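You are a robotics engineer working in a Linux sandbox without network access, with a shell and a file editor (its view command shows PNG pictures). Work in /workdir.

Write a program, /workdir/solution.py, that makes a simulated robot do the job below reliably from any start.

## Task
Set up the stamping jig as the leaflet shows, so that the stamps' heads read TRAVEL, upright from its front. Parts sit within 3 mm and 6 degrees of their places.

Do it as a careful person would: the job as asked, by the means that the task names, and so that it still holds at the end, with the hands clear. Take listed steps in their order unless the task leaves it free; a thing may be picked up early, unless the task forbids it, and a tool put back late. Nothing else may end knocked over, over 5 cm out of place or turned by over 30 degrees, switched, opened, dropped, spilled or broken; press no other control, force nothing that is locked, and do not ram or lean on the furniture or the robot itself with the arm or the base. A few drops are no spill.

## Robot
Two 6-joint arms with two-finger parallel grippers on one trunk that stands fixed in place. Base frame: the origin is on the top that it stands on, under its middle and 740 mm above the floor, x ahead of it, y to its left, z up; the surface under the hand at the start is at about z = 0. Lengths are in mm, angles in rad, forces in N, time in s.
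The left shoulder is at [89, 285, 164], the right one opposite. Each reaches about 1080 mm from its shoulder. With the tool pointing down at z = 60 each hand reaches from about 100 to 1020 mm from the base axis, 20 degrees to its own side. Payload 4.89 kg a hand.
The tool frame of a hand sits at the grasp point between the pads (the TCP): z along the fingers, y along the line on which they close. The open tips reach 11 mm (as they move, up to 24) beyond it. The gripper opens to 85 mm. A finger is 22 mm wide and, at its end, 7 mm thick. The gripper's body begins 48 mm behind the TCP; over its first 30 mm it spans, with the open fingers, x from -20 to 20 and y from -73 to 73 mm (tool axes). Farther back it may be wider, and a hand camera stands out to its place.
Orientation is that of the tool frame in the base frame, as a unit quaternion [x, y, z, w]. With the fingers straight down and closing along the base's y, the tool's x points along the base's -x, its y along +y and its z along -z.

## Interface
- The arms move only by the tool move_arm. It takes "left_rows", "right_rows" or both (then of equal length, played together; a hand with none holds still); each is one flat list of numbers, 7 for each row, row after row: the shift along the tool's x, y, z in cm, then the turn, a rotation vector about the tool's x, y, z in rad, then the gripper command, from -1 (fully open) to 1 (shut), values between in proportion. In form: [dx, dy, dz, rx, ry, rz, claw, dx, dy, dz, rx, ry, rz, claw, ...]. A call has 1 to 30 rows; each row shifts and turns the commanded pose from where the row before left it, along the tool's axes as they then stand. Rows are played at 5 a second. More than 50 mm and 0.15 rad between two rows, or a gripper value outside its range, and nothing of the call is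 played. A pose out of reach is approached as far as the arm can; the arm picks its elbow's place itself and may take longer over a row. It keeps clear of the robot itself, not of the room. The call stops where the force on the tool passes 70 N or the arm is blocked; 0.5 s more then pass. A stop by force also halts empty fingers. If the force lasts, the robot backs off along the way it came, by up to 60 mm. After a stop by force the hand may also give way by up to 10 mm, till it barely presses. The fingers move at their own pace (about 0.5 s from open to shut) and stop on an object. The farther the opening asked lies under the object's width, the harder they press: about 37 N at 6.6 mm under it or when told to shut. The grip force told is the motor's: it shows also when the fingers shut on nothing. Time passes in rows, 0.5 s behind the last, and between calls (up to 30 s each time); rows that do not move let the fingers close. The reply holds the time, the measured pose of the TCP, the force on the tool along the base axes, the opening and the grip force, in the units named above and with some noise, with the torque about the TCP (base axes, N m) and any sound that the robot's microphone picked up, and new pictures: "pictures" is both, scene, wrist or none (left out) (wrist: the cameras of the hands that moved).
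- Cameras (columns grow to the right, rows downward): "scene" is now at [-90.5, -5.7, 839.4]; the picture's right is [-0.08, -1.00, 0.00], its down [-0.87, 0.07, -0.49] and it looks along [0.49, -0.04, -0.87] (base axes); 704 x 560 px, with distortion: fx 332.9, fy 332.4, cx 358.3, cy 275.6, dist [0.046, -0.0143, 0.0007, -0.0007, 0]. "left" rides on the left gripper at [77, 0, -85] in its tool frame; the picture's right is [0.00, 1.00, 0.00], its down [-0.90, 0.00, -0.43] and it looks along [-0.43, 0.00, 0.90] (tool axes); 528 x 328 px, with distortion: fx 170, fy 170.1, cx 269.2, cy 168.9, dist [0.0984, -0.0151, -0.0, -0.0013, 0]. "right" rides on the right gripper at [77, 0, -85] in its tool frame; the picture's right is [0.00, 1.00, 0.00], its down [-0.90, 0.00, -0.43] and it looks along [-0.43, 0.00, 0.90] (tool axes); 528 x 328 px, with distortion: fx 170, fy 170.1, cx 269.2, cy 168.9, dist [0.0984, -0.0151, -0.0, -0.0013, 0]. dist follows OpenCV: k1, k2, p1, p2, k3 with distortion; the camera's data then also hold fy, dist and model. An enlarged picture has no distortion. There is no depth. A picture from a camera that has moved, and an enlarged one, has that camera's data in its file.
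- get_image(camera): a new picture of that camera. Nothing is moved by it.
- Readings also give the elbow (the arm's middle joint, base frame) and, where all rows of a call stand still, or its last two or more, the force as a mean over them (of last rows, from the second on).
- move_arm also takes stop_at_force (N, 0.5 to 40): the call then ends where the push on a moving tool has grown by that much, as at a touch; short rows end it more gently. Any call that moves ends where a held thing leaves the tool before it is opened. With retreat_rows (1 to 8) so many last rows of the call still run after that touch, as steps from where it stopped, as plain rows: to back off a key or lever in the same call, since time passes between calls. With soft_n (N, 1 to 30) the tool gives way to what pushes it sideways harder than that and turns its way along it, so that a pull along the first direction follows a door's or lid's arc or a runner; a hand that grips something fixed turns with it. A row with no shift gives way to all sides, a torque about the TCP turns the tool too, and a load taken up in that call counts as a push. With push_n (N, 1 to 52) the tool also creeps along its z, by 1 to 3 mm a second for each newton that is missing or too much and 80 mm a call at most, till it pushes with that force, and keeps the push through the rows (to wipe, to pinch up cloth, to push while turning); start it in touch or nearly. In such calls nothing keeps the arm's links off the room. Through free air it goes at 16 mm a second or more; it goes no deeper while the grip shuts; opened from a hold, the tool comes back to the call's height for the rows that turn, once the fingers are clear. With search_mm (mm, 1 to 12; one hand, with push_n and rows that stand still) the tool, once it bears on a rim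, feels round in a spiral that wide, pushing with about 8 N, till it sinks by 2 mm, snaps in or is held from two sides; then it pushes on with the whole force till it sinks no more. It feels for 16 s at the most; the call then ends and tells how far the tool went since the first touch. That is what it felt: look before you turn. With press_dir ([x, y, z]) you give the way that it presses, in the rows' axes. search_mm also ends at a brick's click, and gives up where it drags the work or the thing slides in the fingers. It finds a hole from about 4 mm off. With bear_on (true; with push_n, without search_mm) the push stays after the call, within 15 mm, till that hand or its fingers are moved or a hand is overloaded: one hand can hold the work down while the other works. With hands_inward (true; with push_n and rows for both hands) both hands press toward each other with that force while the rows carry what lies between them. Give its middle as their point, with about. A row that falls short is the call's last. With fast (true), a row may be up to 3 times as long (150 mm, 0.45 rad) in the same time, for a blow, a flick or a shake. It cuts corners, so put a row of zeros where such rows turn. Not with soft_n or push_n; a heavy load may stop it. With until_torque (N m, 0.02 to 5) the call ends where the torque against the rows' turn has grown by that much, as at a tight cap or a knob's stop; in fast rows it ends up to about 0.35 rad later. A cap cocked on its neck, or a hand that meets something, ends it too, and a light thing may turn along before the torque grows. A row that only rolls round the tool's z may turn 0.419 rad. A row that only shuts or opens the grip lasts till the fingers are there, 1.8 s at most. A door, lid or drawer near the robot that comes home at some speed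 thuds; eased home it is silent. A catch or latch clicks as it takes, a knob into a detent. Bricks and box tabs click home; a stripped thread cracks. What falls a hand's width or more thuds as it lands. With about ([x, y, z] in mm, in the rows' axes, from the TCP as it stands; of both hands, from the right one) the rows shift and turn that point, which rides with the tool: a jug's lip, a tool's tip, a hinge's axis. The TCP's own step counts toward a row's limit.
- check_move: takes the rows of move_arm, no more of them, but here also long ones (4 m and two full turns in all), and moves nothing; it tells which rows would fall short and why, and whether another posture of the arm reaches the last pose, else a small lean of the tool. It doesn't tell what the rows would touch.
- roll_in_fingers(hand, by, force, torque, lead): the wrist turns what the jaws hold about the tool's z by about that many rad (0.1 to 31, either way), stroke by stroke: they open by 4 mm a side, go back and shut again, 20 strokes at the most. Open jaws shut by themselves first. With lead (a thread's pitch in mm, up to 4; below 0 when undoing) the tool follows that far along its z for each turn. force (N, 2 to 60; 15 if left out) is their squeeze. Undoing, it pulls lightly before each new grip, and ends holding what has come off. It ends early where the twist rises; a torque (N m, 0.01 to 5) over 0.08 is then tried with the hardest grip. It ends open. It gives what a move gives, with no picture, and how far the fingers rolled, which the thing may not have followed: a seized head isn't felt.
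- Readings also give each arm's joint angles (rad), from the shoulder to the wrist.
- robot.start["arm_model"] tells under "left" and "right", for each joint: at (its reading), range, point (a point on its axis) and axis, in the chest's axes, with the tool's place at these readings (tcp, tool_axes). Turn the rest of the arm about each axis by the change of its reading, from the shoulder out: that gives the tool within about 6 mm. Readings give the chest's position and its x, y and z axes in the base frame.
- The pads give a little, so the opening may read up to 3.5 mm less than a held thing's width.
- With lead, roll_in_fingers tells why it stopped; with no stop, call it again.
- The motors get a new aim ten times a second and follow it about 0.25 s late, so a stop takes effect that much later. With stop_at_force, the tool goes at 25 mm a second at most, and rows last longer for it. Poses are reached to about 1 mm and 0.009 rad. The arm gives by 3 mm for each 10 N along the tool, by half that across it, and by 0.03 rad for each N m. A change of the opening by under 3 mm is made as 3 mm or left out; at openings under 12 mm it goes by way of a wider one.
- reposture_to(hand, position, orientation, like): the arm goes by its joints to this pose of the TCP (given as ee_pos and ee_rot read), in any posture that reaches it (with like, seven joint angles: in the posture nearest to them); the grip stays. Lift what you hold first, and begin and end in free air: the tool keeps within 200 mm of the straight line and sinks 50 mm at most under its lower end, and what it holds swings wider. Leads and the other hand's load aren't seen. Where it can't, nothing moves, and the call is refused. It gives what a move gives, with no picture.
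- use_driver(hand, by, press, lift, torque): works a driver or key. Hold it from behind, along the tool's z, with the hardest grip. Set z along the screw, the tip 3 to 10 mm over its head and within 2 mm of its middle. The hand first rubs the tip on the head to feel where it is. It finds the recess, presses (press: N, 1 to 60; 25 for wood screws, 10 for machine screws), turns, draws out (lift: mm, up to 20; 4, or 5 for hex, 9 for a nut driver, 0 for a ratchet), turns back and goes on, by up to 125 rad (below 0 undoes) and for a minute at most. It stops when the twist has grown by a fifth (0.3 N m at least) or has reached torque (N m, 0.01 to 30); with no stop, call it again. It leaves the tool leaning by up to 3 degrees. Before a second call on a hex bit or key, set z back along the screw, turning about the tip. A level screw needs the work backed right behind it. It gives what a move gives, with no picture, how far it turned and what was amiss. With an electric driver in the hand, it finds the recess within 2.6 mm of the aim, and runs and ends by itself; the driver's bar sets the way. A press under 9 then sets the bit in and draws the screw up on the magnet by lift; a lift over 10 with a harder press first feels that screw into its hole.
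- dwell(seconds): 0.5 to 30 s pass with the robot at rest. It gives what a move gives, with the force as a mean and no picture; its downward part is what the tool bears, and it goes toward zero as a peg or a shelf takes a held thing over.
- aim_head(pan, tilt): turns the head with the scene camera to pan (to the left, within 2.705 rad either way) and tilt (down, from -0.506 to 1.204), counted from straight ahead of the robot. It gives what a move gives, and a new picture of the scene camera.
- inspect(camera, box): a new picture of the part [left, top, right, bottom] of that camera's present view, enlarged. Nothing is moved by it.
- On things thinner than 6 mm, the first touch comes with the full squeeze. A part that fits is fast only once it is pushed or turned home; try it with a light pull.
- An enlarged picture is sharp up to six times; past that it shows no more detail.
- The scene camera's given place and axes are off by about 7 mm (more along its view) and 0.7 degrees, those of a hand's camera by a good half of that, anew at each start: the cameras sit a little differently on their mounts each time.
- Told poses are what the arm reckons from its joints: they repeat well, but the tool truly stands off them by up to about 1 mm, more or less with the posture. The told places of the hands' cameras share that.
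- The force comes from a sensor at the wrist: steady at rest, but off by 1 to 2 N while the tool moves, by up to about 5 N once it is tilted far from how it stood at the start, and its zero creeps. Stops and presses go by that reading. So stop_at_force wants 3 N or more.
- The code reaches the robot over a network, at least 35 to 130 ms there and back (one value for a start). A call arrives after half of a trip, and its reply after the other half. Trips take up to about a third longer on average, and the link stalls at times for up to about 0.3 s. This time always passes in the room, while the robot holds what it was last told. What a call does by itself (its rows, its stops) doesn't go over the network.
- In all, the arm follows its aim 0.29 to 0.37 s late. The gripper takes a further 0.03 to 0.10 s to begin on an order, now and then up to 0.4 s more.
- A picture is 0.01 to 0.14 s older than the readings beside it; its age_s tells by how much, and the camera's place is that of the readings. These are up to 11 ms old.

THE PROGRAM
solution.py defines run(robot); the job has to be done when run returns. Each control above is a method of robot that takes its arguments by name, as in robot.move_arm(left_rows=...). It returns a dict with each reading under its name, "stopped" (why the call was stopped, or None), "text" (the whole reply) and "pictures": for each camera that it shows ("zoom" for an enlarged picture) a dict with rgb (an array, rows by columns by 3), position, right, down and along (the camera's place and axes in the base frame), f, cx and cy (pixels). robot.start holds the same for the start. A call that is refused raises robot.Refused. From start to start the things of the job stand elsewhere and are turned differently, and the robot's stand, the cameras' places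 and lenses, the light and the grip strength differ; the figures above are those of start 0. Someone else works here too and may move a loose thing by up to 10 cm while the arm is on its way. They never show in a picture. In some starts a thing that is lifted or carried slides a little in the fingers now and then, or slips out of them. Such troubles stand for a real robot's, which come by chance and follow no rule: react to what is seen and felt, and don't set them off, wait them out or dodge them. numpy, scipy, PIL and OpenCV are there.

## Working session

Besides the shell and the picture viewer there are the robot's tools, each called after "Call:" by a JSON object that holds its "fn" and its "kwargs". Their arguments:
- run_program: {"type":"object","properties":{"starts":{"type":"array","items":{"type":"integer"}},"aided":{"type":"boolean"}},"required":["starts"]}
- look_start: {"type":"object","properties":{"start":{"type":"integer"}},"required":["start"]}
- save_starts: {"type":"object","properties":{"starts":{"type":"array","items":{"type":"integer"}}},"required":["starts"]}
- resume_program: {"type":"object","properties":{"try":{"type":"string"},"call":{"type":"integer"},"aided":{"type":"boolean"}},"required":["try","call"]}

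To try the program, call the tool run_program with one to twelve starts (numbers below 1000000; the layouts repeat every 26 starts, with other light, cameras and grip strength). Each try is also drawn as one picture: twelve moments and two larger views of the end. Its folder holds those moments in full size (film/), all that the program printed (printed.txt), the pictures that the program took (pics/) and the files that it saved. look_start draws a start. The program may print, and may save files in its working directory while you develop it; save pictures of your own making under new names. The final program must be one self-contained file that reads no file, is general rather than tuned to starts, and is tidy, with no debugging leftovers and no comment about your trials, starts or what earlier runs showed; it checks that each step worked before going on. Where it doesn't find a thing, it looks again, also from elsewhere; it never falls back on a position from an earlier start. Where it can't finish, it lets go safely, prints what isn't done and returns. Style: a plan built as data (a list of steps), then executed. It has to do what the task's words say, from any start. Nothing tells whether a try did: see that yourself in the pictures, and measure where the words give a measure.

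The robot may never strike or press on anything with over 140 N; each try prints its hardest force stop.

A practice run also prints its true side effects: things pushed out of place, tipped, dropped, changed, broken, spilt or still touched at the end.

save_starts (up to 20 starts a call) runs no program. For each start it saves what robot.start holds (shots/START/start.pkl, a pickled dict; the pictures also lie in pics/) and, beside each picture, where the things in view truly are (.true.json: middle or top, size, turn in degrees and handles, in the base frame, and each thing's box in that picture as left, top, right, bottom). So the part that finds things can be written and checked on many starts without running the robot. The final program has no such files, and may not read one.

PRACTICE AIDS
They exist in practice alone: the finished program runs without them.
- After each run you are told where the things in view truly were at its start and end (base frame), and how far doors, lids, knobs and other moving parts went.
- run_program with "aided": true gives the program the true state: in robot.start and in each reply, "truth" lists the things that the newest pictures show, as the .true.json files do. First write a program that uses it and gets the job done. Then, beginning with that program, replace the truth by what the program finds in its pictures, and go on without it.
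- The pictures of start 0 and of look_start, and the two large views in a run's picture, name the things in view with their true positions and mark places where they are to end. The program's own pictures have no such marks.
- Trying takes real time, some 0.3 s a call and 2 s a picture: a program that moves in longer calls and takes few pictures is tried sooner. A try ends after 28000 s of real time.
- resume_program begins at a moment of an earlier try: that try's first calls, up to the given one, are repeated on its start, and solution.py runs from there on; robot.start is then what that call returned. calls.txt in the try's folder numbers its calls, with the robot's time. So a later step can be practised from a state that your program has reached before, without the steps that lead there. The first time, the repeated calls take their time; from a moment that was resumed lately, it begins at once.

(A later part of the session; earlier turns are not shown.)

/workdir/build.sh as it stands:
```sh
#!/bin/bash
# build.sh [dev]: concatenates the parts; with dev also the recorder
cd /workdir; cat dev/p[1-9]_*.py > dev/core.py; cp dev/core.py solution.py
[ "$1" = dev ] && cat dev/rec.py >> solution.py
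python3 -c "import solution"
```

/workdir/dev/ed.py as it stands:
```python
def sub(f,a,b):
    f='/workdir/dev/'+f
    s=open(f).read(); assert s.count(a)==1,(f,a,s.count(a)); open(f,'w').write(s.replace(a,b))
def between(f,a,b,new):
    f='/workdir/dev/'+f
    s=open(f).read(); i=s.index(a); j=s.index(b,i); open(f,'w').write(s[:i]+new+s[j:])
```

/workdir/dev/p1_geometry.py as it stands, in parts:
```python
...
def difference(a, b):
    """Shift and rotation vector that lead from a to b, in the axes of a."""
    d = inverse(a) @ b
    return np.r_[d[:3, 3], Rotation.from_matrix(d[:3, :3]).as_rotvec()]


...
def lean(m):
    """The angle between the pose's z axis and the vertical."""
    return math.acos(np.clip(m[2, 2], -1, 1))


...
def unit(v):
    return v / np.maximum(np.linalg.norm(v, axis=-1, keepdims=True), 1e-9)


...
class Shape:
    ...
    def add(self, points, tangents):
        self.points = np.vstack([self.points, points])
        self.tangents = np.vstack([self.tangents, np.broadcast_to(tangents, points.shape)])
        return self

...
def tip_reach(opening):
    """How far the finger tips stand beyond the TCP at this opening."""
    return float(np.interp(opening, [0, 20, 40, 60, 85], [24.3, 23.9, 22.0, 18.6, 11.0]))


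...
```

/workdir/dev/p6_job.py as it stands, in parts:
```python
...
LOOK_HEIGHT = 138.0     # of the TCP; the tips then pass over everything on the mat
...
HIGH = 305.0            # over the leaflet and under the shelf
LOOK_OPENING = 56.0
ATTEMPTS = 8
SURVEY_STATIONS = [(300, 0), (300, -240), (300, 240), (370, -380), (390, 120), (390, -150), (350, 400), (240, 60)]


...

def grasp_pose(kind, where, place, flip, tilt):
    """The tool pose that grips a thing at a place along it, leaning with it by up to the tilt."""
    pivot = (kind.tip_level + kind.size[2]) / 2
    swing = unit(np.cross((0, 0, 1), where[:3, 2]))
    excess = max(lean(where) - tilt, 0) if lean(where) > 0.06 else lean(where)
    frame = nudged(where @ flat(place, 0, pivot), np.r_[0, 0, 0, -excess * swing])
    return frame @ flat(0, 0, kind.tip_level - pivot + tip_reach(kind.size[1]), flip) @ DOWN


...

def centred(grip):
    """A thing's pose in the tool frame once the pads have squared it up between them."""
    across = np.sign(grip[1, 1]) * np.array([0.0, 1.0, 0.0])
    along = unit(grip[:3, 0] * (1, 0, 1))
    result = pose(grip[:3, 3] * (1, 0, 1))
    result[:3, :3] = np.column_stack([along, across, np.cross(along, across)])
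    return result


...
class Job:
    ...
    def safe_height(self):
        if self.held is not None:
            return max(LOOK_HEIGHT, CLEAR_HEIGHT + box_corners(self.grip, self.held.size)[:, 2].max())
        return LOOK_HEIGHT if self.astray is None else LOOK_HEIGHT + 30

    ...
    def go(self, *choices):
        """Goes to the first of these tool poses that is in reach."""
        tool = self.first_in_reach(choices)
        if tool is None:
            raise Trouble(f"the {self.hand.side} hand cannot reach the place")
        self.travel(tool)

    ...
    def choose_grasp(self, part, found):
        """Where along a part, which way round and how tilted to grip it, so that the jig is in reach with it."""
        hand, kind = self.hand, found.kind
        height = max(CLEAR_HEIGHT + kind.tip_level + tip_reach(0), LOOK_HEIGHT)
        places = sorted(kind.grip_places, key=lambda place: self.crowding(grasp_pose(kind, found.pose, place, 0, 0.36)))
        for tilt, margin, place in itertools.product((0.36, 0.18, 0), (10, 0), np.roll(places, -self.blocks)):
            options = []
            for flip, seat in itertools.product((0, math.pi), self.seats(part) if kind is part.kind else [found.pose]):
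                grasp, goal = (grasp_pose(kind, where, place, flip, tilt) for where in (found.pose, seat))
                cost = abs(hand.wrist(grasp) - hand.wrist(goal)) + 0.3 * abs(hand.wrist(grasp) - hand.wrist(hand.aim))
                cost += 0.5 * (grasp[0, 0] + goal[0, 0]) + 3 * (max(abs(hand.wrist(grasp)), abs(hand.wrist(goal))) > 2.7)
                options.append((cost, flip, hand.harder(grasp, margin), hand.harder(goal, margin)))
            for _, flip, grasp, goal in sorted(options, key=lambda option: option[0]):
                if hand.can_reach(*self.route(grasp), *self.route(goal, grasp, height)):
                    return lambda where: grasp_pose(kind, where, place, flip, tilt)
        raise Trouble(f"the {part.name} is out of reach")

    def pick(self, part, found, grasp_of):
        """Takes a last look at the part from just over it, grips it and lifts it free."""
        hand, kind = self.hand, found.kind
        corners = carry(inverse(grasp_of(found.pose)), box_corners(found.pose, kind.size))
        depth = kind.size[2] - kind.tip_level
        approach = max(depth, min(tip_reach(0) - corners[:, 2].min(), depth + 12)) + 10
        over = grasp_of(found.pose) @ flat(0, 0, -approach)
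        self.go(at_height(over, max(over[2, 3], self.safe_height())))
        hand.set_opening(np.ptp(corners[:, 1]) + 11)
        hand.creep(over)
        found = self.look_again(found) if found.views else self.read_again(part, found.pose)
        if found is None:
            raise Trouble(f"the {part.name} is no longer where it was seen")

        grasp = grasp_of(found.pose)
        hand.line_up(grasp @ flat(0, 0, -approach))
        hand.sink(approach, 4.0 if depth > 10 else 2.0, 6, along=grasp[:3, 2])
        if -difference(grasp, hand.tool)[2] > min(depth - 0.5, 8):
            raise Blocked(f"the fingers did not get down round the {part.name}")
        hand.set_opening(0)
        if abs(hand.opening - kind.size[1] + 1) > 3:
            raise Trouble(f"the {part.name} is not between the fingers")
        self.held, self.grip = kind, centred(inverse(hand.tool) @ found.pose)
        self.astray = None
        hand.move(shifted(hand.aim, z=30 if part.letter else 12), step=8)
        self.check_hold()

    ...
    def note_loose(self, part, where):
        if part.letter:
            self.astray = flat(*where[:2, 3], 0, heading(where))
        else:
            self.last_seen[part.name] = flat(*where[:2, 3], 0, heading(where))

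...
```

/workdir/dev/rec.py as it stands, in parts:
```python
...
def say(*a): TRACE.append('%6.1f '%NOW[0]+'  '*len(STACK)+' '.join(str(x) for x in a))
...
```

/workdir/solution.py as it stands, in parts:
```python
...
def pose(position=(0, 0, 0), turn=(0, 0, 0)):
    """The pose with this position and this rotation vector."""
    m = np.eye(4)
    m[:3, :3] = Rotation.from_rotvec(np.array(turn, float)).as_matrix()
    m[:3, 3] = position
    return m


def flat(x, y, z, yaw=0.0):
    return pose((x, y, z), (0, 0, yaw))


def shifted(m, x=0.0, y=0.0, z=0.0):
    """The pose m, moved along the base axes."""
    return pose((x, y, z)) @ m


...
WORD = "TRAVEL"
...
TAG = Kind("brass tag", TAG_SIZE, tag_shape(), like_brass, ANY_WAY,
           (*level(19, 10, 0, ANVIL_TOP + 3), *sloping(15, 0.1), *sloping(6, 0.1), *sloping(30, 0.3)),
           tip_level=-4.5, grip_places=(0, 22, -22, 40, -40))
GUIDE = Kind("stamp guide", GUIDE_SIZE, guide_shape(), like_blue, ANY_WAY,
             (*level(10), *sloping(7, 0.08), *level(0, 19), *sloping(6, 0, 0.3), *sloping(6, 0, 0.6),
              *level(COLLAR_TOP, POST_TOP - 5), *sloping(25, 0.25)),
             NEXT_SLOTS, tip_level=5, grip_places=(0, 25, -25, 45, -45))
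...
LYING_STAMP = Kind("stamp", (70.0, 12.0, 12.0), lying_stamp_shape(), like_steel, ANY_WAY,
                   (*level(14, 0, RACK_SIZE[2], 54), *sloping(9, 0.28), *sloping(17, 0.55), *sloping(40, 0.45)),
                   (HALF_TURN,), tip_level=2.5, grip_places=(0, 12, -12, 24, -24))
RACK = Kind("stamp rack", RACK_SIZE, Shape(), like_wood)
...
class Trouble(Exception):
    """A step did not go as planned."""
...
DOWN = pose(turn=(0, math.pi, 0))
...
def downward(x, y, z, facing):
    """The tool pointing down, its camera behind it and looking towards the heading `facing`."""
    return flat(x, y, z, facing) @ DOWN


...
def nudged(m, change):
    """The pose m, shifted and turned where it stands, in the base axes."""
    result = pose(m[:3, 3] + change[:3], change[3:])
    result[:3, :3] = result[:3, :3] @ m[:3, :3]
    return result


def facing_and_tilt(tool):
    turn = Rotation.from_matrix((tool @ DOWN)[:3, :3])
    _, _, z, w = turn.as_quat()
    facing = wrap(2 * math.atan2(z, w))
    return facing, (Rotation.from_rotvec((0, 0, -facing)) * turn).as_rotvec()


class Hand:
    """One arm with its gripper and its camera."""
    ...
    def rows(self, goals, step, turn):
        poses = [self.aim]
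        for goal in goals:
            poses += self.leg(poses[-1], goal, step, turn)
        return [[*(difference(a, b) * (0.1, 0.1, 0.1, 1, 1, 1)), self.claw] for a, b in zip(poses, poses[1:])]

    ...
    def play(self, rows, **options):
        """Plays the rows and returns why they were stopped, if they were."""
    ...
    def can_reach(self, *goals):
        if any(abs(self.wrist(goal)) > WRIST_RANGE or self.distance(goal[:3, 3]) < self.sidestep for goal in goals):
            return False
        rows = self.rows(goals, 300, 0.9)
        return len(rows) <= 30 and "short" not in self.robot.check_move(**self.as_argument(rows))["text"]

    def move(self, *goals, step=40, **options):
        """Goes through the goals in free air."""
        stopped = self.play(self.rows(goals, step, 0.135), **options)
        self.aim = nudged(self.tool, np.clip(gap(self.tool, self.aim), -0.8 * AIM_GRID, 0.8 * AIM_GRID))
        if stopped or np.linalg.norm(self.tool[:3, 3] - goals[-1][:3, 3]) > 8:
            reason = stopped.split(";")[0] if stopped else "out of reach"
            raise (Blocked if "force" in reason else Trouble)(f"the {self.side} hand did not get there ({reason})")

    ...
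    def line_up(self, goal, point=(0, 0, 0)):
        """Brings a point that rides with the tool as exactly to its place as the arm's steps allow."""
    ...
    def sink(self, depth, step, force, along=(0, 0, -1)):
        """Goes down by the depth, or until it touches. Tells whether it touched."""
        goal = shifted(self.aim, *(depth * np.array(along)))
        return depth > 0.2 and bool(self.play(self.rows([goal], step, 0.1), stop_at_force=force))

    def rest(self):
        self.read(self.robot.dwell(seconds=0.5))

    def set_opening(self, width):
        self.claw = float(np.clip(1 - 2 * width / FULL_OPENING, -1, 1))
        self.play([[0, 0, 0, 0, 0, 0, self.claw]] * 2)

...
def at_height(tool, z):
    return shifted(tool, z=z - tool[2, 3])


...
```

```bash
cd /workdir && cat > dev/exp4.py <<'EOF'

def run(robot):
    def tagpos():
        r=robot.get_image(camera='right')
        return [(t['centre'],t['yaw'],t.get('tilt')) for t in r['truth'] if 'tag' in t['name'] or 'board' in t['name']]
    robot.start['pictures']=robot.get_image(camera='right')['pictures']
    h=Hand(robot,'right'); h.claw=1-2*31/85
    _r=h.read
    def rd(r):
        h.mf=r['right_gripper_force']
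        if r['stopped']: print('   stop:',r['stopped'][:90])
        return _r(r)
    h.read=rd
    def show(tag): print(tag,(h.tool[:3,3]).round(1),h.force,h.opening,h.mf)
    h.move(shifted(h.aim,z=10))
    for w in (31,25,21,15,0): h.set_opening(w); h.rest(); show('air %d'%w)
    c,yaw,_=[t for t in tagpos() if t[0][2]>10.5][0]
    base=flat(c[0],c[1],0,math.radians(yaw+180))
    h.set_opening(15); h.line_up(base@flat(0,0,44)@DOWN); h.sink(14,1,4); show('on tag'); h.play(h.rows([shifted(h.aim,z=-1)],5,.1)); h.rest(); show('on tag+1')
    h.move(shifted(h.aim,z=8))
    for z,w in ((35,19.5),(35,18),(35,0),(34,19.5),(34,18),(34,0)):
        print('--',z,w)
        h.set_opening(24)
        h.line_up(base@flat(0,0,40)@DOWN)
        h.play(h.rows([at_height(h.aim,z)],2,.1)); h.rest(); show('down')
        h.set_opening(w); show('close')
        h.play(h.rows([shifted(h.aim,z=8)],1,.1)); p=tagpos(); show('lift'); print(p)
        if max(t[0][2] for t in p)>14: h.sink(15,2,4)
        h.set_opening(24); h.move(shifted(h.aim,z=5))
EOF
./build.sh && cat dev/exp4.py >> solution.py
```

```text
(no output)
```

Call:
{"fn": "resume_program", "kwargs": {"try": "019_start2", "call": 178, "aided": true}}

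```text
start 2: the program ran to its end; ended at 304 s after 104 calls; force stops 1, the hardest at 70 N; side effects: none; picture: runs/023_start2/film.png
truly, at the start (base frame, mm): stamping jig middle [260.0, 30.0, 31.0], turned -90.0 degrees; long brass tag middle [223.0, -211.0, 20.0], turned -98.0 degrees; stamp guide middle [297.0, -222.0, 20.0], turned -98.0 degrees; letter e stamp middle [230.0, 307.0, 39.0], turned -90.0 degrees; letter a stamp middle [230.0, 231.0, 39.0], turned 0.0 degrees; letter l stamp middle [290.0, 307.0, 39.0], turned -90.0 degrees; letter r stamp middle [290.0, 269.0, 39.0], turned -180.0 degrees; letter v stamp middle [290.0, 231.0, 39.0], turned -90.0 degrees; letter t stamp middle [290.0, 193.0, 39.0], turned -90.0 degrees; stamping jig leaflet middle [481.0, 80.0, 133.0], turned -89.0 degrees; copper wire spool middle [575.0, 625.0, 24.0], turned 90.0 degrees; brass wire spool middle [560.0, 710.0, 24.0], turned 90.0 degrees; jig parts board middle [261.0, -217.0, 10.0], turned -98.0 degrees; letter f stamp middle [230.0, 193.0, 39.0], turned -90.0 degrees; stamp rack middle [260.0, 250.0, 14.0], turned -90.0 degrees; letter k stamp middle [230.0, 269.0, 39.0], turned -90.0 degrees
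truly, at the end (base frame, mm): stamping jig middle [260.0, 30.0, 31.0], turned -90.0 degrees; long brass tag middle [268.0, -201.0, 11.0], turned -99.0 degrees; stamp guide middle [320.0, -402.0, 10.0], turned -101.0 degrees; letter e stamp middle [230.0, 307.0, 39.0], turned -90.0 degrees; letter a stamp middle [230.0, 231.0, 39.0], turned 0.0 degrees; letter l stamp middle [290.0, 307.0, 39.0], turned -90.0 degrees; letter r stamp middle [290.0, 269.0, 39.0], turned -180.0 degrees; letter v stamp middle [290.0, 231.0, 39.0], turned -90.0 degrees; letter t stamp middle [290.0, 193.0, 39.0], turned -90.0 degrees; jig parts board middle [261.0, -217.0, 10.0], turned -98.0 degrees; stamping jig leaflet middle [481.0, 80.0, 133.0], turned -89.0 degrees; stamping block middle [550.0, -470.0, 15.0], turned -82.0 degrees; letter f stamp middle [230.0, 193.0, 39.0], turned -90.0 degrees
air 31 [ 267.4 -223.9   43.2] [ 0.5 -0.5 -0.6] 30.8 0.0
air 25 [ 267.4 -224.    44.1] [ 0.5 -0.3 -0.7] 24.9 0.2
air 21 [ 267.3 -224.    44.1] [ 0.5 -0.2 -0.6] 20.7 0.1
air 15 [ 267.3 -224.    44.1] [ 0.5 -0.5 -0.9] 14.8 0.0
air 0 [ 267.3 -224.    44. ] [ 0.5 -0.5 -0.9] 0.0 29.0
   stop: stopped in row 11 (right hand): the force on the tool changed by as much as was asked; the
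on tag [ 269.2 -200.4   35.7] [ 0.5 -0.2  0.2] 14.8 0.1
on tag+1 [ 269.3 -200.4   35.6] [ 0.1 -0.4  2.8] 14.8 0.1
-- 35 19.5
down [ 269.5 -201.2   35.2] [0.3 0.  0.3] 24.1 0.1
close [ 269.4 -201.2   35.2] [ 0.5 -0.1  0. ] 19.9 0.0
lift [ 268.8 -201.4   42.5] [ 0.5  0.1 -0.5] 19.9 0.1
[([269.0, -201.0, 11.0], -99.0, 0), ([262.0, -217.0, 10.0], -98.0, 0)]
-- 35 18
down [ 268.8 -201.4   34.5] [0.6 0.4 0. ] 24.1 0.0
close [ 269.1 -201.4   35.4] [0.  0.1 2.4] 17.9 0.1
lift [ 269.4 -201.2   43.3] [ 0.3 -0.4 -0.8] 17.9 0.2
[([269.0, -201.0, 11.0], -99.0, 0), ([262.0, -217.0, 10.0], -98.0, 0)]
-- 35 0
down [ 268.6 -201.3   35.3] [ 0.1 -0.1 -0.1] 24.1 0.1
close [ 268.6 -201.2   35.4] [-0.5 -1.   4. ] 0.0 26.9
   stop: stopped in row 4 (right hand): the held thing left the tool; the commanded pose is now the
lift [ 268.6 -201.4   37.5] [ 0.2 -0.5 -0.7] 0.0 30.1
[([269.0, -201.0, 11.0], -99.0, 0), ([262.0, -217.0, 10.0], -98.0, 0)]
-- 34 19.5
down [ 269.6 -200.9   33.9] [ 1.1 -0.4  0.7] 24.1 0.1
close [ 268.9 -201.2   34.6] [1.7 0.1 2.4] 19.3 0.5
lift [ 268.8 -201.    42.4] [ 0.5 -0.1 -0.5] 19.3 0.0
[([269.0, -201.0, 11.0], -99.0, 0), ([261.0, -217.0, 10.0], -98.0, 0)]
-- 34 18
down [ 269.2 -200.8   33.9] [ 0.4 -0.3 -0.1] 24.1 0.1
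close [ 269.  -201.    35.1] [ 0.2 -0.6  3.5] 17.9 0.1
lift [ 268.5 -200.9   42.1] [ 0.   0.  -0.1] 17.9 0.1
[([269.0, -201.0, 11.0], -99.0, 0), ([261.0, -217.0, 10.0], -98.0, 0)]
-- 34 0
down [ 268.8 -200.9   34.1] [ 0.1 -0.5 -0.1] 24.1 0.0
   stop: stopped in row 1 (right hand): the force on the tool passed its limit at 70 N (the reading
close [ 268.9 -200.8   35.5] [-0.1  0.4  3.1] 17.9 0.2
   stop: stopped in row 5 (right hand): the held thing left the tool; the commanded pose is now the
lift [ 268.8 -200.6   37.5] [ 0.6 -0.5 -0.8] 0.0 28.9
[([268.0, -201.0, 11.0], -99.0, 0), ([261.0, -217.0, 10.0], -98.0, 0)]
```

```bash
cd /workdir && head -c 2500 $(ls -d runs/* | tail -1)/printed.txt
```

```text
air 31 [ 267.4 -223.9   43.2] [ 0.5 -0.5 -0.6] 30.8 0.0
air 25 [ 267.4 -224.    44.1] [ 0.5 -0.3 -0.7] 24.9 0.2
air 21 [ 267.3 -224.    44.1] [ 0.5 -0.2 -0.6] 20.7 0.1
air 15 [ 267.3 -224.    44.1] [ 0.5 -0.5 -0.9] 14.8 0.0
air 0 [ 267.3 -224.    44. ] [ 0.5 -0.5 -0.9] 0.0 29.0
   stop: stopped in row 11 (right hand): the force on the tool changed by as much as was asked; the
on tag [ 269.2 -200.4   35.7] [ 0.5 -0.2  0.2] 14.8 0.1
on tag+1 [ 269.3 -200.4   35.6] [ 0.1 -0.4  2.8] 14.8 0.1
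-- 35 19.5
down [ 269.5 -201.2   35.2] [0.3 0.  0.3] 24.1 0.1
close [ 269.4 -201.2   35.2] [ 0.5 -0.1  0. ] 19.9 0.0
lift [ 268.8 -201.4   42.5] [ 0.5  0.1 -0.5] 19.9 0.1
[([269.0, -201.0, 11.0], -99.0, 0), ([262.0, -217.0, 10.0], -98.0, 0)]
-- 35 18
down [ 268.8 -201.4   34.5] [0.6 0.4 0. ] 24.1 0.0
close [ 269.1 -201.4   35.4] [0.  0.1 2.4] 17.9 0.1
lift [ 269.4 -201.2   43.3] [ 0.3 -0.4 -0.8] 17.9 0.2
[([269.0, -201.0, 11.0], -99.0, 0), ([262.0, -217.0, 10.0], -98.0, 0)]
-- 35 0
down [ 268.6 -201.3   35.3] [ 0.1 -0.1 -0.1] 24.1 0.1
close [ 268.6 -201.2   35.4] [-0.5 -1.   4. ] 0.0 26.9
   stop: stopped in row 4 (right hand): the held thing left the tool; the commanded pose is now the
lift [ 268.6 -201.4   37.5] [ 0.2 -0.5 -0.7] 0.0 30.1
[([269.0, -201.0, 11.0], -99.0, 0), ([262.0, -217.0, 10.0], -98.0, 0)]
-- 34 19.5
down [ 269.6 -200.9   33.9] [ 1.1 -0.4  0.7] 24.1 0.1
close [ 268.9 -201.2   34.6] [1.7 0.1 2.4] 19.3 0.5
lift [ 268.8 -201.    42.4] [ 0.5 -0.1 -0.5] 19.3 0.0
[([269.0, -201.0, 11.0], -99.0, 0), ([261.0, -217.0, 10.0], -98.0, 0)]
-- 34 18
down [ 269.2 -200.8   33.9] [ 0.4 -0.3 -0.1] 24.1 0.1
close [ 269.  -201.    35.1] [ 0.2 -0.6  3.5] 17.9 0.1
lift [ 268.5 -200.9   42.1] [ 0.   0.  -0.1] 17.9 0.1
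[([269.0, -201.0, 11.0], -99.0, 0), ([261.0, -217.0, 10.0], -98.0, 0)]
-- 34 0
down [ 268.8 -200.9   34.1] [ 0.1 -0.5 -0.1] 24.1 0.0
   stop: stopped in row 1 (right hand): the force on the tool passed its limit at 70 N (the reading
close [ 268.9 -200.8   35.5] [-0.1  0.4  3.1] 17.9 0.2
   stop: stopped in row 5 (right hand): the held thing left the tool; the commanded pose is now the
lift [ 268.8 -200.6   37.5] [ 0.6 -0.5 -0.8] 0.0 28.9
[([268.0, -201.0, 11.0], -99.0, 0), ([261.0, -217.0, 10.0], -98.0, 0)]
```

```bash
cd /workdir && cat > dev/exp4.py <<'EOF'

def run(robot):
    def tagpos():
        r=robot.get_image(camera='right')
        return [(t['centre'],t['yaw'],t.get('tilt')) for t in r['truth'] if 'tag' in t['name']][0]
    robot.start['pictures']=robot.get_image(camera='right')['pictures']
    h=Hand(robot,'right'); h.claw=1-2*31/85
    _r=h.read
    def rd(r):
        h.mf=r['right_gripper_force']
        if r['stopped'] and 'as was asked' not in r['stopped']: print('   stop:',r['stopped'][30:70])
        return _r(r)
    h.read=rd
    def show(tag): print(tag,(h.tool[:3,3]).round(1),h.force,h.opening,h.mf)
    h.move(shifted(h.aim,z=20))
    for tilt,w in ((0.8,19.2),(0.8,18.2),(0.8,0),(1.0,19.2),(1.0,18.2),(1.0,0)):
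        print('--',tilt,w)
        c,yaw,_=tagpos()
        h.set_opening(24)
        g=flat(c[0],c[1],10+8+11*abs(math.sin(tilt)),math.radians(yaw+180))@pose(turn=(0,tilt,0))@flat(0,0,23.4)@DOWN
        if not h.can_reach(g): print('no reach'); continue
        h.move(shifted(g,z=15)); h.line_up(g)
        h.sink(14,1,4); h.rest(); show('touch')
        h.set_opening(w); h.rest(); show('close')
        h.play(h.rows([shifted(h.aim,z=12)],1,.1)); p=tagpos(); show('lift'); print(p)
        if p[0][2]>12: h.sink(15,2,4)
        h.set_opening(27); h.move(shifted(h.aim,z=15))
EOF
./build.sh && cat dev/exp4.py >> solution.py
```

```text
(no output)
```

Call:
{"fn": "resume_program", "kwargs": {"try": "019_start2", "call": 178, "aided": true}}

```text
start 2: the program ran to its end; ended at 312 s after 98 calls; force stops 0; side effects: none; picture: runs/024_start2/film.png
truly, at the start (base frame, mm): stamping jig middle [260.0, 30.0, 31.0], turned -90.0 degrees; long brass tag middle [223.0, -211.0, 20.0], turned -98.0 degrees; stamp guide middle [297.0, -222.0, 20.0], turned -98.0 degrees; letter e stamp middle [230.0, 307.0, 39.0], turned -90.0 degrees; letter a stamp middle [230.0, 231.0, 39.0], turned 0.0 degrees; letter l stamp middle [290.0, 307.0, 39.0], turned -90.0 degrees; letter r stamp middle [290.0, 269.0, 39.0], turned -180.0 degrees; letter v stamp middle [290.0, 231.0, 39.0], turned -90.0 degrees; letter t stamp middle [290.0, 193.0, 39.0], turned -90.0 degrees; stamping jig leaflet middle [481.0, 80.0, 133.0], turned -89.0 degrees; copper wire spool middle [575.0, 625.0, 24.0], turned 90.0 degrees; brass wire spool middle [560.0, 710.0, 24.0], turned 90.0 degrees; jig parts board middle [261.0, -217.0, 10.0], turned -98.0 degrees; letter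 f stamp middle [230.0, 193.0, 39.0], turned -90.0 degrees; stamp rack middle [260.0, 250.0, 14.0], turned -90.0 degrees; letter k stamp middle [230.0, 269.0, 39.0], turned -90.0 degrees
truly, at the end (base frame, mm): stamping jig middle [260.0, 30.0, 31.0], turned -90.0 degrees; long brass tag middle [269.0, -205.0, 11.0], turned -99.0 degrees; stamp guide middle [320.0, -402.0, 10.0], turned -101.0 degrees; letter e stamp middle [230.0, 307.0, 39.0], turned -90.0 degrees; letter a stamp middle [230.0, 231.0, 39.0], turned 0.0 degrees; letter l stamp middle [290.0, 307.0, 39.0], turned -90.0 degrees; letter r stamp middle [290.0, 269.0, 39.0], turned -180.0 degrees; letter v stamp middle [290.0, 231.0, 39.0], turned -90.0 degrees; letter t stamp middle [290.0, 193.0, 39.0], turned -90.0 degrees; jig parts board middle [262.0, -217.0, 10.0], turned -98.0 degrees; stamping jig leaflet middle [481.0, 80.0, 133.0], turned -89.0 degrees; letter f stamp middle [230.0, 193.0, 39.0], turned -90.0 degrees; stamping block middle [550.0, -470.0, 15.0], turned -82.0 degrees; stamp rack middle [260.0, 250.0, 14.0], turned -90.0 degrees
-- 0.8 19.2
touch [ 272.2 -184.5   34.5] [0.4 2.9 3.1] 23.5 0.0
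close [ 272.3 -184.4   34.7] [0.4 2.8 3.9] 19.9 3.0
lift [ 272.2 -185.9   46.1] [0.5 2.5 1.6] 19.9 2.7
([270.0, -202.0, 22.0], -99.0, 0)
-- 0.8 18.2
touch [ 270.8 -185.4   34.6] [0.5 3.3 2.8] 24.4 0.1
close [ 271.2 -186.2   34.7] [0.1 2.8 2. ] 19.9 17.4
lift [ 270.8 -186.6   46.4] [-0.1  2.9  1.8] 19.9 17.3
([268.0, -203.0, 23.0], -99.0, 1)
-- 0.8 0
touch [ 271.1 -186.7   34.5] [0.2 3.2 3. ] 24.1 0.1
close [ 271.1 -186.5   34.6] [-0.2  3.9  3.6] 19.9 36.4
lift [ 271.1 -187.2   46.4] [0.2 2.6 1.5] 19.9 36.4
([268.0, -204.0, 23.0], -99.0, 0)
-- 1.0 19.2
touch [ 272.  -184.5   32.3] [0.  2.8 3.7] 24.4 0.0
close [ 272.  -184.4   32.4] [0.2 3.  3.5] 19.9 2.0
lift [ 271.8 -184.9   44.2] [0.2 2.8 2.1] 19.9 1.8
([269.0, -204.0, 21.0], -99.0, 9)
-- 1.0 18.2
touch [ 272.6 -185.9   32.2] [-0.1  3.4  3.9] 24.4 0.0
close [ 272.6 -185.6   32.4] [0.4 3.3 3.3] 19.9 16.8
lift [ 271.5 -185.9   44.2] [0.1 3.  1.9] 19.9 17.5
([268.0, -205.0, 23.0], -99.0, 1)
-- 1.0 0
touch [ 272.6 -185.5   31.8] [0.3 3.1 3.1] 24.1 0.0
close [ 272.7 -185.3   32.1] [1.3 3.7 4.7] 19.9 37.0
lift [ 272.3 -185.4   44. ] [-0.3  3.3  2. ] 19.9 37.3
([269.0, -205.0, 22.0], -99.0, 0)
```

```bash
cd /workdir && cd dev && cat ed.py && python3 - <<'EOF'
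from ed import *
f='p6_job.py'
between(f,'def grasp_pose(','def centred(','''def grasp_pose(kind, where, place, flip, tilt, slant=0.0):
    """The tool pose that grips a thing at a place along it, leaning with it by up to the tilt.

    With a slant the tool also leans along the thing, the camera on the upper side, and the pads' corners take it."""
    pivot = (kind.tip_level + kind.size[2]) / 2
    swing = unit(np.cross((0, 0, 1), where[:3, 2]))
    excess = max(lean(where) - tilt, 0) if lean(where) > 0.06 else lean(where)
    frame = nudged(where @ flat(place, 0, pivot), np.r_[0, 0, 0, -excess * swing])
    tips = frame @ flat(0, 0, kind.tip_level - pivot, flip) @ pose(turn=(0, slant, 0))
    return tips @ flat(-PAD_WIDTH / 2 if slant else 0, 0, tip_reach(kind.size[1])) @ DOWN


def slanted_grasp(where):
    """The tool pose that grips a lying stamp from aslant over its head."""
    return grasp_pose(LYING_STAMP, where, 20, 0, 0, SLANT)


''')
sub(f,'LOOK_OPENING = 56.0\n','LOOK_OPENING = 56.0\nPAD_WIDTH = 22.0\nSLANT = math.pi / 4\n')
sub(f,'''        for tilt, margin, place in itertools.product((0.36, 0.18, 0), (10, 0), np.roll(places, -self.blocks)):
''','''        # Upright pads ride over a tag that they cannot get under; their corners do not.
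        slants = (SLANT, 0) if kind is TAG and self.blocks else (0,)
        turn = self.blocks // 2 if kind is TAG else self.blocks
        for slant, tilt, margin, place in itertools.product(slants, (0.36, 0.18, 0), (10, 0), np.roll(places, -turn)):
''')
sub(f,"grasp, goal = (grasp_pose(kind, where, place, flip, tilt) for where in (found.pose, seat))","grasp, goal = (grasp_pose(kind, where, place, flip, tilt, slant) for where in (found.pose, seat))")
sub(f,"return lambda where: grasp_pose(kind, where, place, flip, tilt)","return lambda where: grasp_pose(kind, where, place, flip, tilt, slant)")
sub(f,'''        if -difference(grasp, hand.tool)[2] > min(depth - 0.5, 8):
''','''        bite = 3.5 if lean(grasp @ DOWN) < 0.4 else 0.5
        if hand.tool[2, 3] - grasp[2, 3] > min(depth - bite, 8):
''')
EOF
grep -n "def lean" -A4 p1_geometry.py; cat > exp3.py <<'EOF'

_pick=Job.pick; _dropped=set(); _inroom=[0]; _mr=Job.make_room
def _mr2(job,part):
    _inroom[0]=1
    try: _mr(job,part)
    finally: _inroom[0]=0
Job.make_room=_mr2
def _pick2(job,part,found,g):
    _pick(job,part,found,g)
    h=job.hand; J=job.jig[:2,3]; mode=int(abs(h.lens['f']*100))%3
    if part.name in _dropped or _inroom[0] or not _WHICH(part): return
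    _dropped.add(part.name); say('EXP mode',mode)
    if part.kind is TAG:
        spot=[h.tool[:2,3]+(-25,0),(h.tool[:2,3]+J)/2+(-30,0),J+(-50,0)][mode]
        job.go(*[downward(*spot,LOOK_HEIGHT,facing_and_tilt(h.tool)[0])])
    elif part.kind is GUIDE:
        spot=[(h.tool[:2,3]+J)/2+(-30,0),J+(-15,0),h.tool[:2,3]+(-50,0)][mode]
        t=downward(*spot,150,facing_and_tilt(h.tool)[0])
        job.go(*[t@pose(turn=(s,0,0)) for s in (0.7,-0.7,0.4,-0.4,0)])
    else:
        k=WORD.index(part.letter); R=job.last_seen[RACK.name][:2,3]
        spot=[(J+R)/2+(40,0),J+(-12,20),J+(0,60),R+(0,15),R+(-30,-50),R+(10,-10)][(k+mode)%6]
        job.go(*[downward(*spot,job.safe_height(),f) for f in (0.3*k,0,1,-1)])
    w=h.tool@job.grip
    h.set_opening(LOOK_OPENING); job.held=None; job.note_loose(part,w); h.rest(); raise Trouble('EXP drop')
Job.pick=_pick2
EOF
cd .. && ./build.sh dev && cat dev/exp3.py >> solution.py && cat >> solution.py <<'EOF'
_WHICH=lambda p: not p.letter
_pio=parts_in_order
parts_in_order=lambda: _pio()[:2]
EOF
```

```text
def sub(f,a,b):
    f='/workdir/dev/'+f
    s=open(f).read(); assert s.count(a)==1,(f,a,s.count(a)); open(f,'w').write(s.replace(a,b))
def between(f,a,b,new):
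    f='/workdir/dev/'+f
    s=open(f).read(); i=s.index(a); j=s.index(b,i); open(f,'w').write(s[:i]+new+s[j:])
53:def lean(m):
54-    """The angle between the pose's z axis and the vertical."""
55-    return math.acos(np.clip(m[2, 2], -1, 1))
56-
57-
```

Call:
{"fn": "run_program", "kwargs": {"starts": [2,6,7,8,10,11]}}

```text
start 2: the program ran to its end; ended at 281 s after 259 calls; force stops 0; side effects: none; picture: runs/025_start2/film.png
truly, at the start (base frame, mm): stamping jig middle [260.0, 30.0, 31.0], turned -90.0 degrees; long brass tag middle [223.0, -211.0, 20.0], turned -98.0 degrees; stamp guide middle [297.0, -222.0, 20.0], turned -98.0 degrees; letter e stamp middle [230.0, 307.0, 39.0], turned -90.0 degrees; letter a stamp middle [230.0, 231.0, 39.0], turned 0.0 degrees; letter l stamp middle [290.0, 307.0, 39.0], turned -90.0 degrees; letter r stamp middle [290.0, 269.0, 39.0], turned -180.0 degrees; letter v stamp middle [290.0, 231.0, 39.0], turned -90.0 degrees; letter t stamp middle [290.0, 193.0, 39.0], turned -90.0 degrees; stamping jig leaflet middle [481.0, 80.0, 133.0], turned -89.0 degrees; copper wire spool middle [575.0, 625.0, 24.0], turned 90.0 degrees; brass wire spool middle [560.0, 710.0, 24.0], turned 90.0 degrees; jig parts board middle [261.0, -217.0, 10.0], turned -98.0 degrees; letter f stamp middle [230.0, 193.0, 39.0], turned -90.0 degrees; stamp rack middle [260.0, 250.0, 14.0], turned -90.0 degrees; letter k stamp middle [230.0, 269.0, 39.0], turned -90.0 degrees
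truly, at the end (base frame, mm): stamping jig middle [260.0, 30.0, 31.0], turned -90.0 degrees; long brass tag middle [211.0, 31.0, 1.0], turned -93.0 degrees; stamp guide middle [131.0, 161.0, 10.0], turned 90.0 degrees; letter e stamp middle [230.0, 307.0, 39.0], turned -90.0 degrees; letter a stamp middle [230.0, 231.0, 39.0], turned 0.0 degrees; letter l stamp middle [290.0, 307.0, 39.0], turned -90.0 degrees; letter r stamp middle [290.0, 269.0, 39.0], turned -180.0 degrees; letter v stamp middle [290.0, 231.0, 39.0], turned -90.0 degrees; letter t stamp middle [290.0, 193.0, 39.0], turned -90.0 degrees; letter f stamp middle [230.0, 193.0, 39.0], turned -90.0 degrees; jig parts board middle [261.0, -217.0, 10.0], turned -98.0 degrees; stamping jig leaflet middle [481.0, 80.0, 133.0], turned -89.0 degrees; stamp rack middle [260.0, 250.0, 14.0], turned -90.0 degrees; letter k stamp middle [230.0, 269.0, 39.0], turned -90.0 degrees
Trying again: EXP drop.
Trying again: the fingers did not get down round the brass tag.
Trying again: the fingers did not get down round the brass tag.
Trying again: the fingers did not get down round the brass tag.
Trying again: the right hand did not get there (stopped in row 20 (right hand): the force on the tool changed by as much as was asked).
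Trying again: the right hand did not get there (out of reach).
Trying again: the right hand did not get there (out of reach).
Trying again: the right hand did not get there (out of reach).
Stopped: the right hand did not get there (out of reach).
Not done: put the brass tag in place; put the stamp guide in place; check that the heads read TRAVEL; take the hands clear.

start 6: the program ran to its end; ended at 287 s after 251 calls; force stops 0; side effects: none; picture: runs/025_start6/film.png
truly, at the start (base frame, mm): stamping jig middle [310.0, 80.0, 31.0], turned -90.0 degrees; long brass tag middle [280.0, -142.0, 20.0], turned -89.0 degrees; stamp guide middle [343.0, -225.0, 20.0], turned 75.0 degrees; letter e stamp middle [280.0, 357.0, 39.0], turned -90.0 degrees; letter a stamp middle [280.0, 281.0, 39.0], turned 0.0 degrees; letter l stamp middle [340.0, 357.0, 39.0], turned -90.0 degrees; letter r stamp middle [340.0, 319.0, 39.0], turned -180.0 degrees; letter v stamp middle [340.0, 281.0, 39.0], turned -90.0 degrees; letter t stamp middle [340.0, 243.0, 39.0], turned -90.0 degrees; stamping jig leaflet middle [565.0, 99.0, 133.0], turned -91.0 degrees; jig parts board middle [318.0, -142.0, 10.0], turned -89.0 degrees; copper wire spool middle [625.0, 675.0, 24.0], turned 90.0 degrees; letter f stamp middle [280.0, 243.0, 39.0], turned -90.0 degrees; letter k stamp middle [280.0, 319.0, 39.0], turned -90.0 degrees; stamp rack middle [310.0, 300.0, 14.0], turned -90.0 degrees; duster middle [268.0, 599.0, 23.0], its own corners [[304.0, 623.0, 1.0], [247.0, 682.0, 1.0], [290.0, 688.0, 28.0], [219.0, 519.0, 1.0]], 18% lying open
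truly, at the end (base frame, mm): stamping jig middle [310.0, 80.0, 31.0], turned -90.0 degrees; long brass tag middle [260.0, 80.0, 1.0], turned -90.0 degrees; stamp guide middle [129.0, 161.0, 10.0], turned -180.0 degrees; letter l stamp middle [340.0, 357.0, 39.0], turned -90.0 degrees; letter r stamp middle [340.0, 319.0, 39.0], turned -180.0 degrees; letter v stamp middle [340.0, 281.0, 39.0], turned -90.0 degrees; letter t stamp middle [340.0, 243.0, 39.0], turned -90.0 degrees; stamp rack middle [310.0, 300.0, 14.0], turned -90.0 degrees; stamping jig leaflet middle [565.0, 99.0, 133.0], turned -91.0 degrees; jig parts board middle [318.0, -142.0, 10.0], turned -89.0 degrees
Trying again: EXP drop.
Trying again: the right hand did not get there (stopped in row 21 (right hand): the force on the tool changed by as much as was asked).
Trying again: the fingers did not get down round the brass tag.
Trying again: the right hand did not get there (stopped in row 2 (right hand): the force on the tool changed by as much as was asked).
Trying again: the right hand did not get there (stopped in row 2 (right hand): the force on the tool changed by as much as was asked).
Trying again: the right hand did not get there (stopped in row 21 (right hand): the force on the tool changed by as much as was asked).
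Trying again: the right hand did not get there (stopped in row 1 (right hand): the force on the tool changed by as much as was asked).
Trying again: the right hand did not get there (stopped in row 2 (right hand): the force on the tool changed by as much as was asked).
Stopped: the right hand did not get there (stopped in row 2 (right hand): the force on the tool changed by as much as was asked).
Not done: put the brass tag in place; put the stamp guide in place; check that the heads read TRAVEL; take the hands clear.

start 7: the program ran to its end; ended at 282 s after 261 calls; force stops 0; side effects: none; picture: runs/025_start7/film.png
truly, at the start (base frame, mm): stamping jig middle [310.0, 130.0, 31.0], turned -90.0 degrees; long brass tag middle [273.0, -116.0, 20.0], turned -90.0 degrees; stamp guide middle [347.0, -116.0, 20.0], turned -90.0 degrees; letter e stamp middle [280.0, 407.0, 39.0], turned -90.0 degrees; letter a stamp middle [280.0, 331.0, 39.0], turned 0.0 degrees; letter l stamp middle [340.0, 407.0, 39.0], turned -90.0 degrees; letter r stamp middle [340.0, 369.0, 39.0], turned -180.0 degrees; letter v stamp middle [340.0, 331.0, 39.0], turned -90.0 degrees; letter t stamp middle [340.0, 293.0, 39.0], turned -90.0 degrees; stamping jig leaflet middle [527.0, 84.0, 133.0], turned -96.0 degrees; letter k stamp middle [280.0, 369.0, 39.0], turned -90.0 degrees; stamp rack middle [310.0, 350.0, 14.0], turned -90.0 degrees; letter f stamp middle [280.0, 293.0, 39.0], turned -90.0 degrees; jig parts board middle [311.0, -116.0, 10.0], turned -90.0 degrees; duster middle [268.0, 649.0, 23.0], its own corners [[304.0, 673.0, 1.0], [247.0, 732.0, 1.0], [290.0, 738.0, 28.0], [219.0, 569.0, 1.0]], 18% lying open
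truly, at the end (base frame, mm): stamping jig middle [310.0, 130.0, 31.0], turned -90.0 degrees; long brass tag middle [259.0, 130.0, 1.0], turned -90.0 degrees; stamp guide middle [130.0, 159.0, 10.0], turned 1.0 degrees; letter e stamp middle [280.0, 407.0, 39.0], turned -90.0 degrees; letter a stamp middle [280.0, 331.0, 39.0], turned 0.0 degrees; letter l stamp middle [340.0, 407.0, 39.0], turned -90.0 degrees; letter r stamp middle [340.0, 369.0, 39.0], turned -180.0 degrees; letter v stamp middle [340.0, 331.0, 39.0], turned -90.0 degrees; letter t stamp middle [340.0, 293.0, 39.0], turned -90.0 degrees; letter f stamp middle [280.0, 293.0, 39.0], turned -90.0 degrees; letter k stamp middle [280.0, 369.0, 39.0], turned -90.0 degrees; stamp rack middle [310.0, 350.0, 14.0], turned -90.0 degrees; stamping jig leaflet middle [527.0, 84.0, 133.0], turned -96.0 degrees; jig parts board middle [311.0, -116.0, 10.0], turned -90.0 degrees
Trying again: EXP drop.
Trying again: the right hand did not get there (stopped in row 21 (right hand): the force on the tool changed by as much as was asked).
Trying again: the right hand did not get there (stopped in row 2 (right hand): the force on the tool changed by as much as was asked).
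Trying again: the right hand did not get there (stopped in row 2 (right hand): the force on the tool changed by as much as was asked).
Trying again: the right hand did not get there (stopped in row 2 (right hand): the force on the tool changed by as much as was asked).
Trying again: the right hand did not get there (stopped in row 2 (right hand): the force on the tool changed by as much as was asked).
Trying again: the right hand did not get there (stopped in row 1 (right hand): the force on the tool changed by as much as was asked).
Trying again: the fingers did not get down round the brass tag.
Stopped: the fingers did not get down round the brass tag.
Not done: put the brass tag in place; put the stamp guide in place; check that the heads read TRAVEL; take the hands clear.

start 8: the program ran to its end; ended at 399 s after 365 calls; force stops 0; side effects: none; picture: runs/025_start8/film.png
truly, at the start (base frame, mm): stamping jig middle [300.0, -5.0, 31.0], turned 47.0 degrees; long brass tag middle [275.0, -270.0, 20.0], turned -89.0 degrees; stamp guide middle [372.0, -245.0, 20.0], turned 105.0 degrees; letter e stamp middle [280.0, 257.0, 39.0], turned -90.0 degrees; letter a stamp middle [280.0, 181.0, 39.0], turned 0.0 degrees; letter l stamp middle [340.0, 257.0, 39.0], turned -90.0 degrees; letter r stamp middle [340.0, 219.0, 39.0], turned -180.0 degrees; letter v stamp middle [340.0, 181.0, 39.0], turned -90.0 degrees; letter t stamp middle [340.0, 143.0, 39.0], turned -90.0 degrees; stamping jig leaflet middle [554.0, -39.0, 133.0], turned -90.0 degrees; letter k stamp middle [280.0, 219.0, 39.0], turned -90.0 degrees; stamp rack middle [310.0, 200.0, 14.0], turned -90.0 degrees; letter f stamp middle [280.0, 143.0, 39.0], turned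 -90.0 degrees; duster middle [268.0, 499.0, 23.0], its own corners [[304.0, 523.0, 1.0], [247.0, 582.0, 1.0], [290.0, 588.0, 28.0], [219.0, 419.0, 1.0]], 18% lying open; copper wire spool middle [625.0, 575.0, 24.0], turned 90.0 degrees; jig parts board middle [313.0, -269.0, 10.0], turned -89.0 degrees
truly, at the end (base frame, mm): stamping jig middle [300.0, -5.0, 31.0], turned 47.0 degrees; long brass tag middle [300.0, -5.0, 26.0], turned -133.0 degrees; stamp guide middle [300.0, -5.0, 44.0], turned 47.0 degrees; letter e stamp middle [280.0, 257.0, 39.0], turned -90.0 degrees; letter a stamp middle [280.0, 181.0, 39.0], turned 0.0 degrees; letter l stamp middle [340.0, 257.0, 39.0], turned -90.0 degrees; letter r stamp middle [340.0, 219.0, 39.0], turned -180.0 degrees; letter v stamp middle [340.0, 181.0, 39.0], turned -90.0 degrees; letter t stamp middle [340.0, 143.0, 39.0], turned -90.0 degrees; jig parts board middle [311.0, -268.0, 10.0], turned -88.0 degrees; stamping jig leaflet middle [554.0, -39.0, 133.0], turned -90.0 degrees
Trying again: EXP drop.
Trying again: the fingers did not get down round the brass tag.
Trying again: the brass tag came to -4 mm over its seat.
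Trying again: the brass tag came to -3 mm over its seat.
Trying again: EXP drop.
Trying again: the stamp guide is no longer where it was seen.
The jig is set up and reads TRAVEL.

start 10: the program ran to its end; ended at 288 s after 254 calls; force stops 1, the hardest at 70 N; side effects: none; picture: runs/025_start10/film.png
truly, at the start (base frame, mm): stamping jig middle [318.0, -11.0, 31.0], turned 78.0 degrees; long brass tag middle [290.0, -243.0, 20.0], turned -94.0 degrees; stamp guide middle [364.0, -248.0, 20.0], turned -94.0 degrees; letter e stamp middle [288.0, 260.0, 39.0], turned -93.0 degrees; letter a stamp middle [284.0, 184.0, 39.0], turned -3.0 degrees; letter l stamp middle [348.0, 256.0, 39.0], turned -93.0 degrees; letter r stamp middle [346.0, 219.0, 39.0], turned 177.0 degrees; letter v stamp middle [343.0, 181.0, 39.0], turned -93.0 degrees; letter t stamp middle [341.0, 143.0, 39.0], turned -93.0 degrees; stamping jig leaflet middle [551.0, -56.0, 133.0], turned -90.0 degrees; copper wire spool middle [625.0, 575.0, 24.0], turned 90.0 degrees; brass wire spool middle [610.0, 660.0, 24.0], turned 90.0 degrees; jig parts board middle [328.0, -246.0, 10.0], turned -94.0 degrees
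truly, at the end (base frame, mm): stamping jig middle [318.0, -11.0, 31.0], turned 78.0 degrees; long brass tag middle [266.0, -12.0, 1.0], turned -102.0 degrees; stamp guide middle [125.0, 156.0, 10.0], turned -7.0 degrees; letter e stamp middle [288.0, 260.0, 39.0], turned -93.0 degrees; letter a stamp middle [284.0, 184.0, 39.0], turned -3.0 degrees; letter f stamp middle [281.0, 146.0, 39.0], turned -93.0 degrees; letter k stamp middle [286.0, 222.0, 39.0], turned -93.0 degrees; stamp rack middle [315.0, 202.0, 14.0], turned -93.0 degrees; stamping jig leaflet middle [551.0, -56.0, 133.0], turned -90.0 degrees; jig parts board middle [328.0, -246.0, 10.0], turned -94.0 degrees
Trying again: EXP drop.
Trying again: the right hand did not get there (stopped in row 21 (right hand): the force on the tool changed by as much as was asked).
Trying again: the fingers did not get down round the brass tag.
Trying again: the right hand did not get there (stopped in row 2 (right hand): the force on the tool changed by as much as was asked).
Trying again: the right hand did not get there (stopped in row 2 (right hand): the force on the tool passed its limit at 70 N (the readings are from after the stop)).
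Trying again: the fingers did not get down round the brass tag.
Trying again: the right hand did not get there (stopped in row 20 (right hand): the force on the tool changed by as much as was asked).
Trying again: the right hand did not get there (stopped in row 2 (right hand): the force on the tool changed by as much as was asked).
Stopped: the right hand did not get there (stopped in row 2 (right hand): the force on the tool changed by as much as was asked).
Not done: put the brass tag in place; put the stamp guide in place; check that the heads read TRAVEL; take the hands clear.

start 11: the program ran to its end; ended at 279 s after 645 calls; force stops 0; side effects: none; picture: runs/025_start11/film.png
truly, at the start (base frame, mm): stamping jig middle [264.0, 13.0, 31.0], turned -134.0 degrees; long brass tag middle [240.0, -224.0, 20.0], turned -90.0 degrees; stamp guide middle [298.0, -268.0, 20.0], turned 94.0 degrees; letter e stamp middle [230.0, 307.0, 39.0], turned -90.0 degrees; letter a stamp middle [230.0, 231.0, 39.0], turned 0.0 degrees; letter l stamp middle [290.0, 307.0, 39.0], turned -90.0 degrees; letter r stamp middle [290.0, 269.0, 39.0], turned -180.0 degrees; letter v stamp middle [290.0, 231.0, 39.0], turned -90.0 degrees; letter t stamp middle [290.0, 193.0, 39.0], turned -90.0 degrees; stamping jig leaflet middle [486.0, -4.0, 133.0], turned -89.0 degrees; copper wire spool middle [575.0, 625.0, 24.0], turned 90.0 degrees; brass wire spool middle [560.0, 710.0, 24.0], turned 90.0 degrees; letter k stamp middle [230.0, 269.0, 39.0], turned -90.0 degrees; stamp rack middle [260.0, 250.0, 14.0], turned -90.0 degrees; duster middle [218.0, 550.0, 23.0], its own corners [[254.0, 573.0, 1.0], [197.0, 632.0, 1.0], [240.0, 638.0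, 28.0], [169.0, 469.0, 1.0]], 18% lying open; letter f stamp middle [230.0, 193.0, 39.0], turned -90.0 degrees
truly, at the end (base frame, mm): 
Trying again: EXP drop.
Trying again: the fingers did not get down round the brass tag.
Trying again: EXP drop.
Trying again: the stamp guide is out of reach.
Trying again: the stamp guide is out of reach.
Trying again: the stamp guide is out of reach.
Trying again: the stamp guide is out of reach.
Trying again: the stamp guide is out of reach.
Trying again: the stamp guide is out of reach.
Trying again: the stamp guide is out of reach.
Stopped: the stamp guide is out of reach.
Not done: put the stamp guide in place; check that the heads read TRAVEL; take the hands clear.
```

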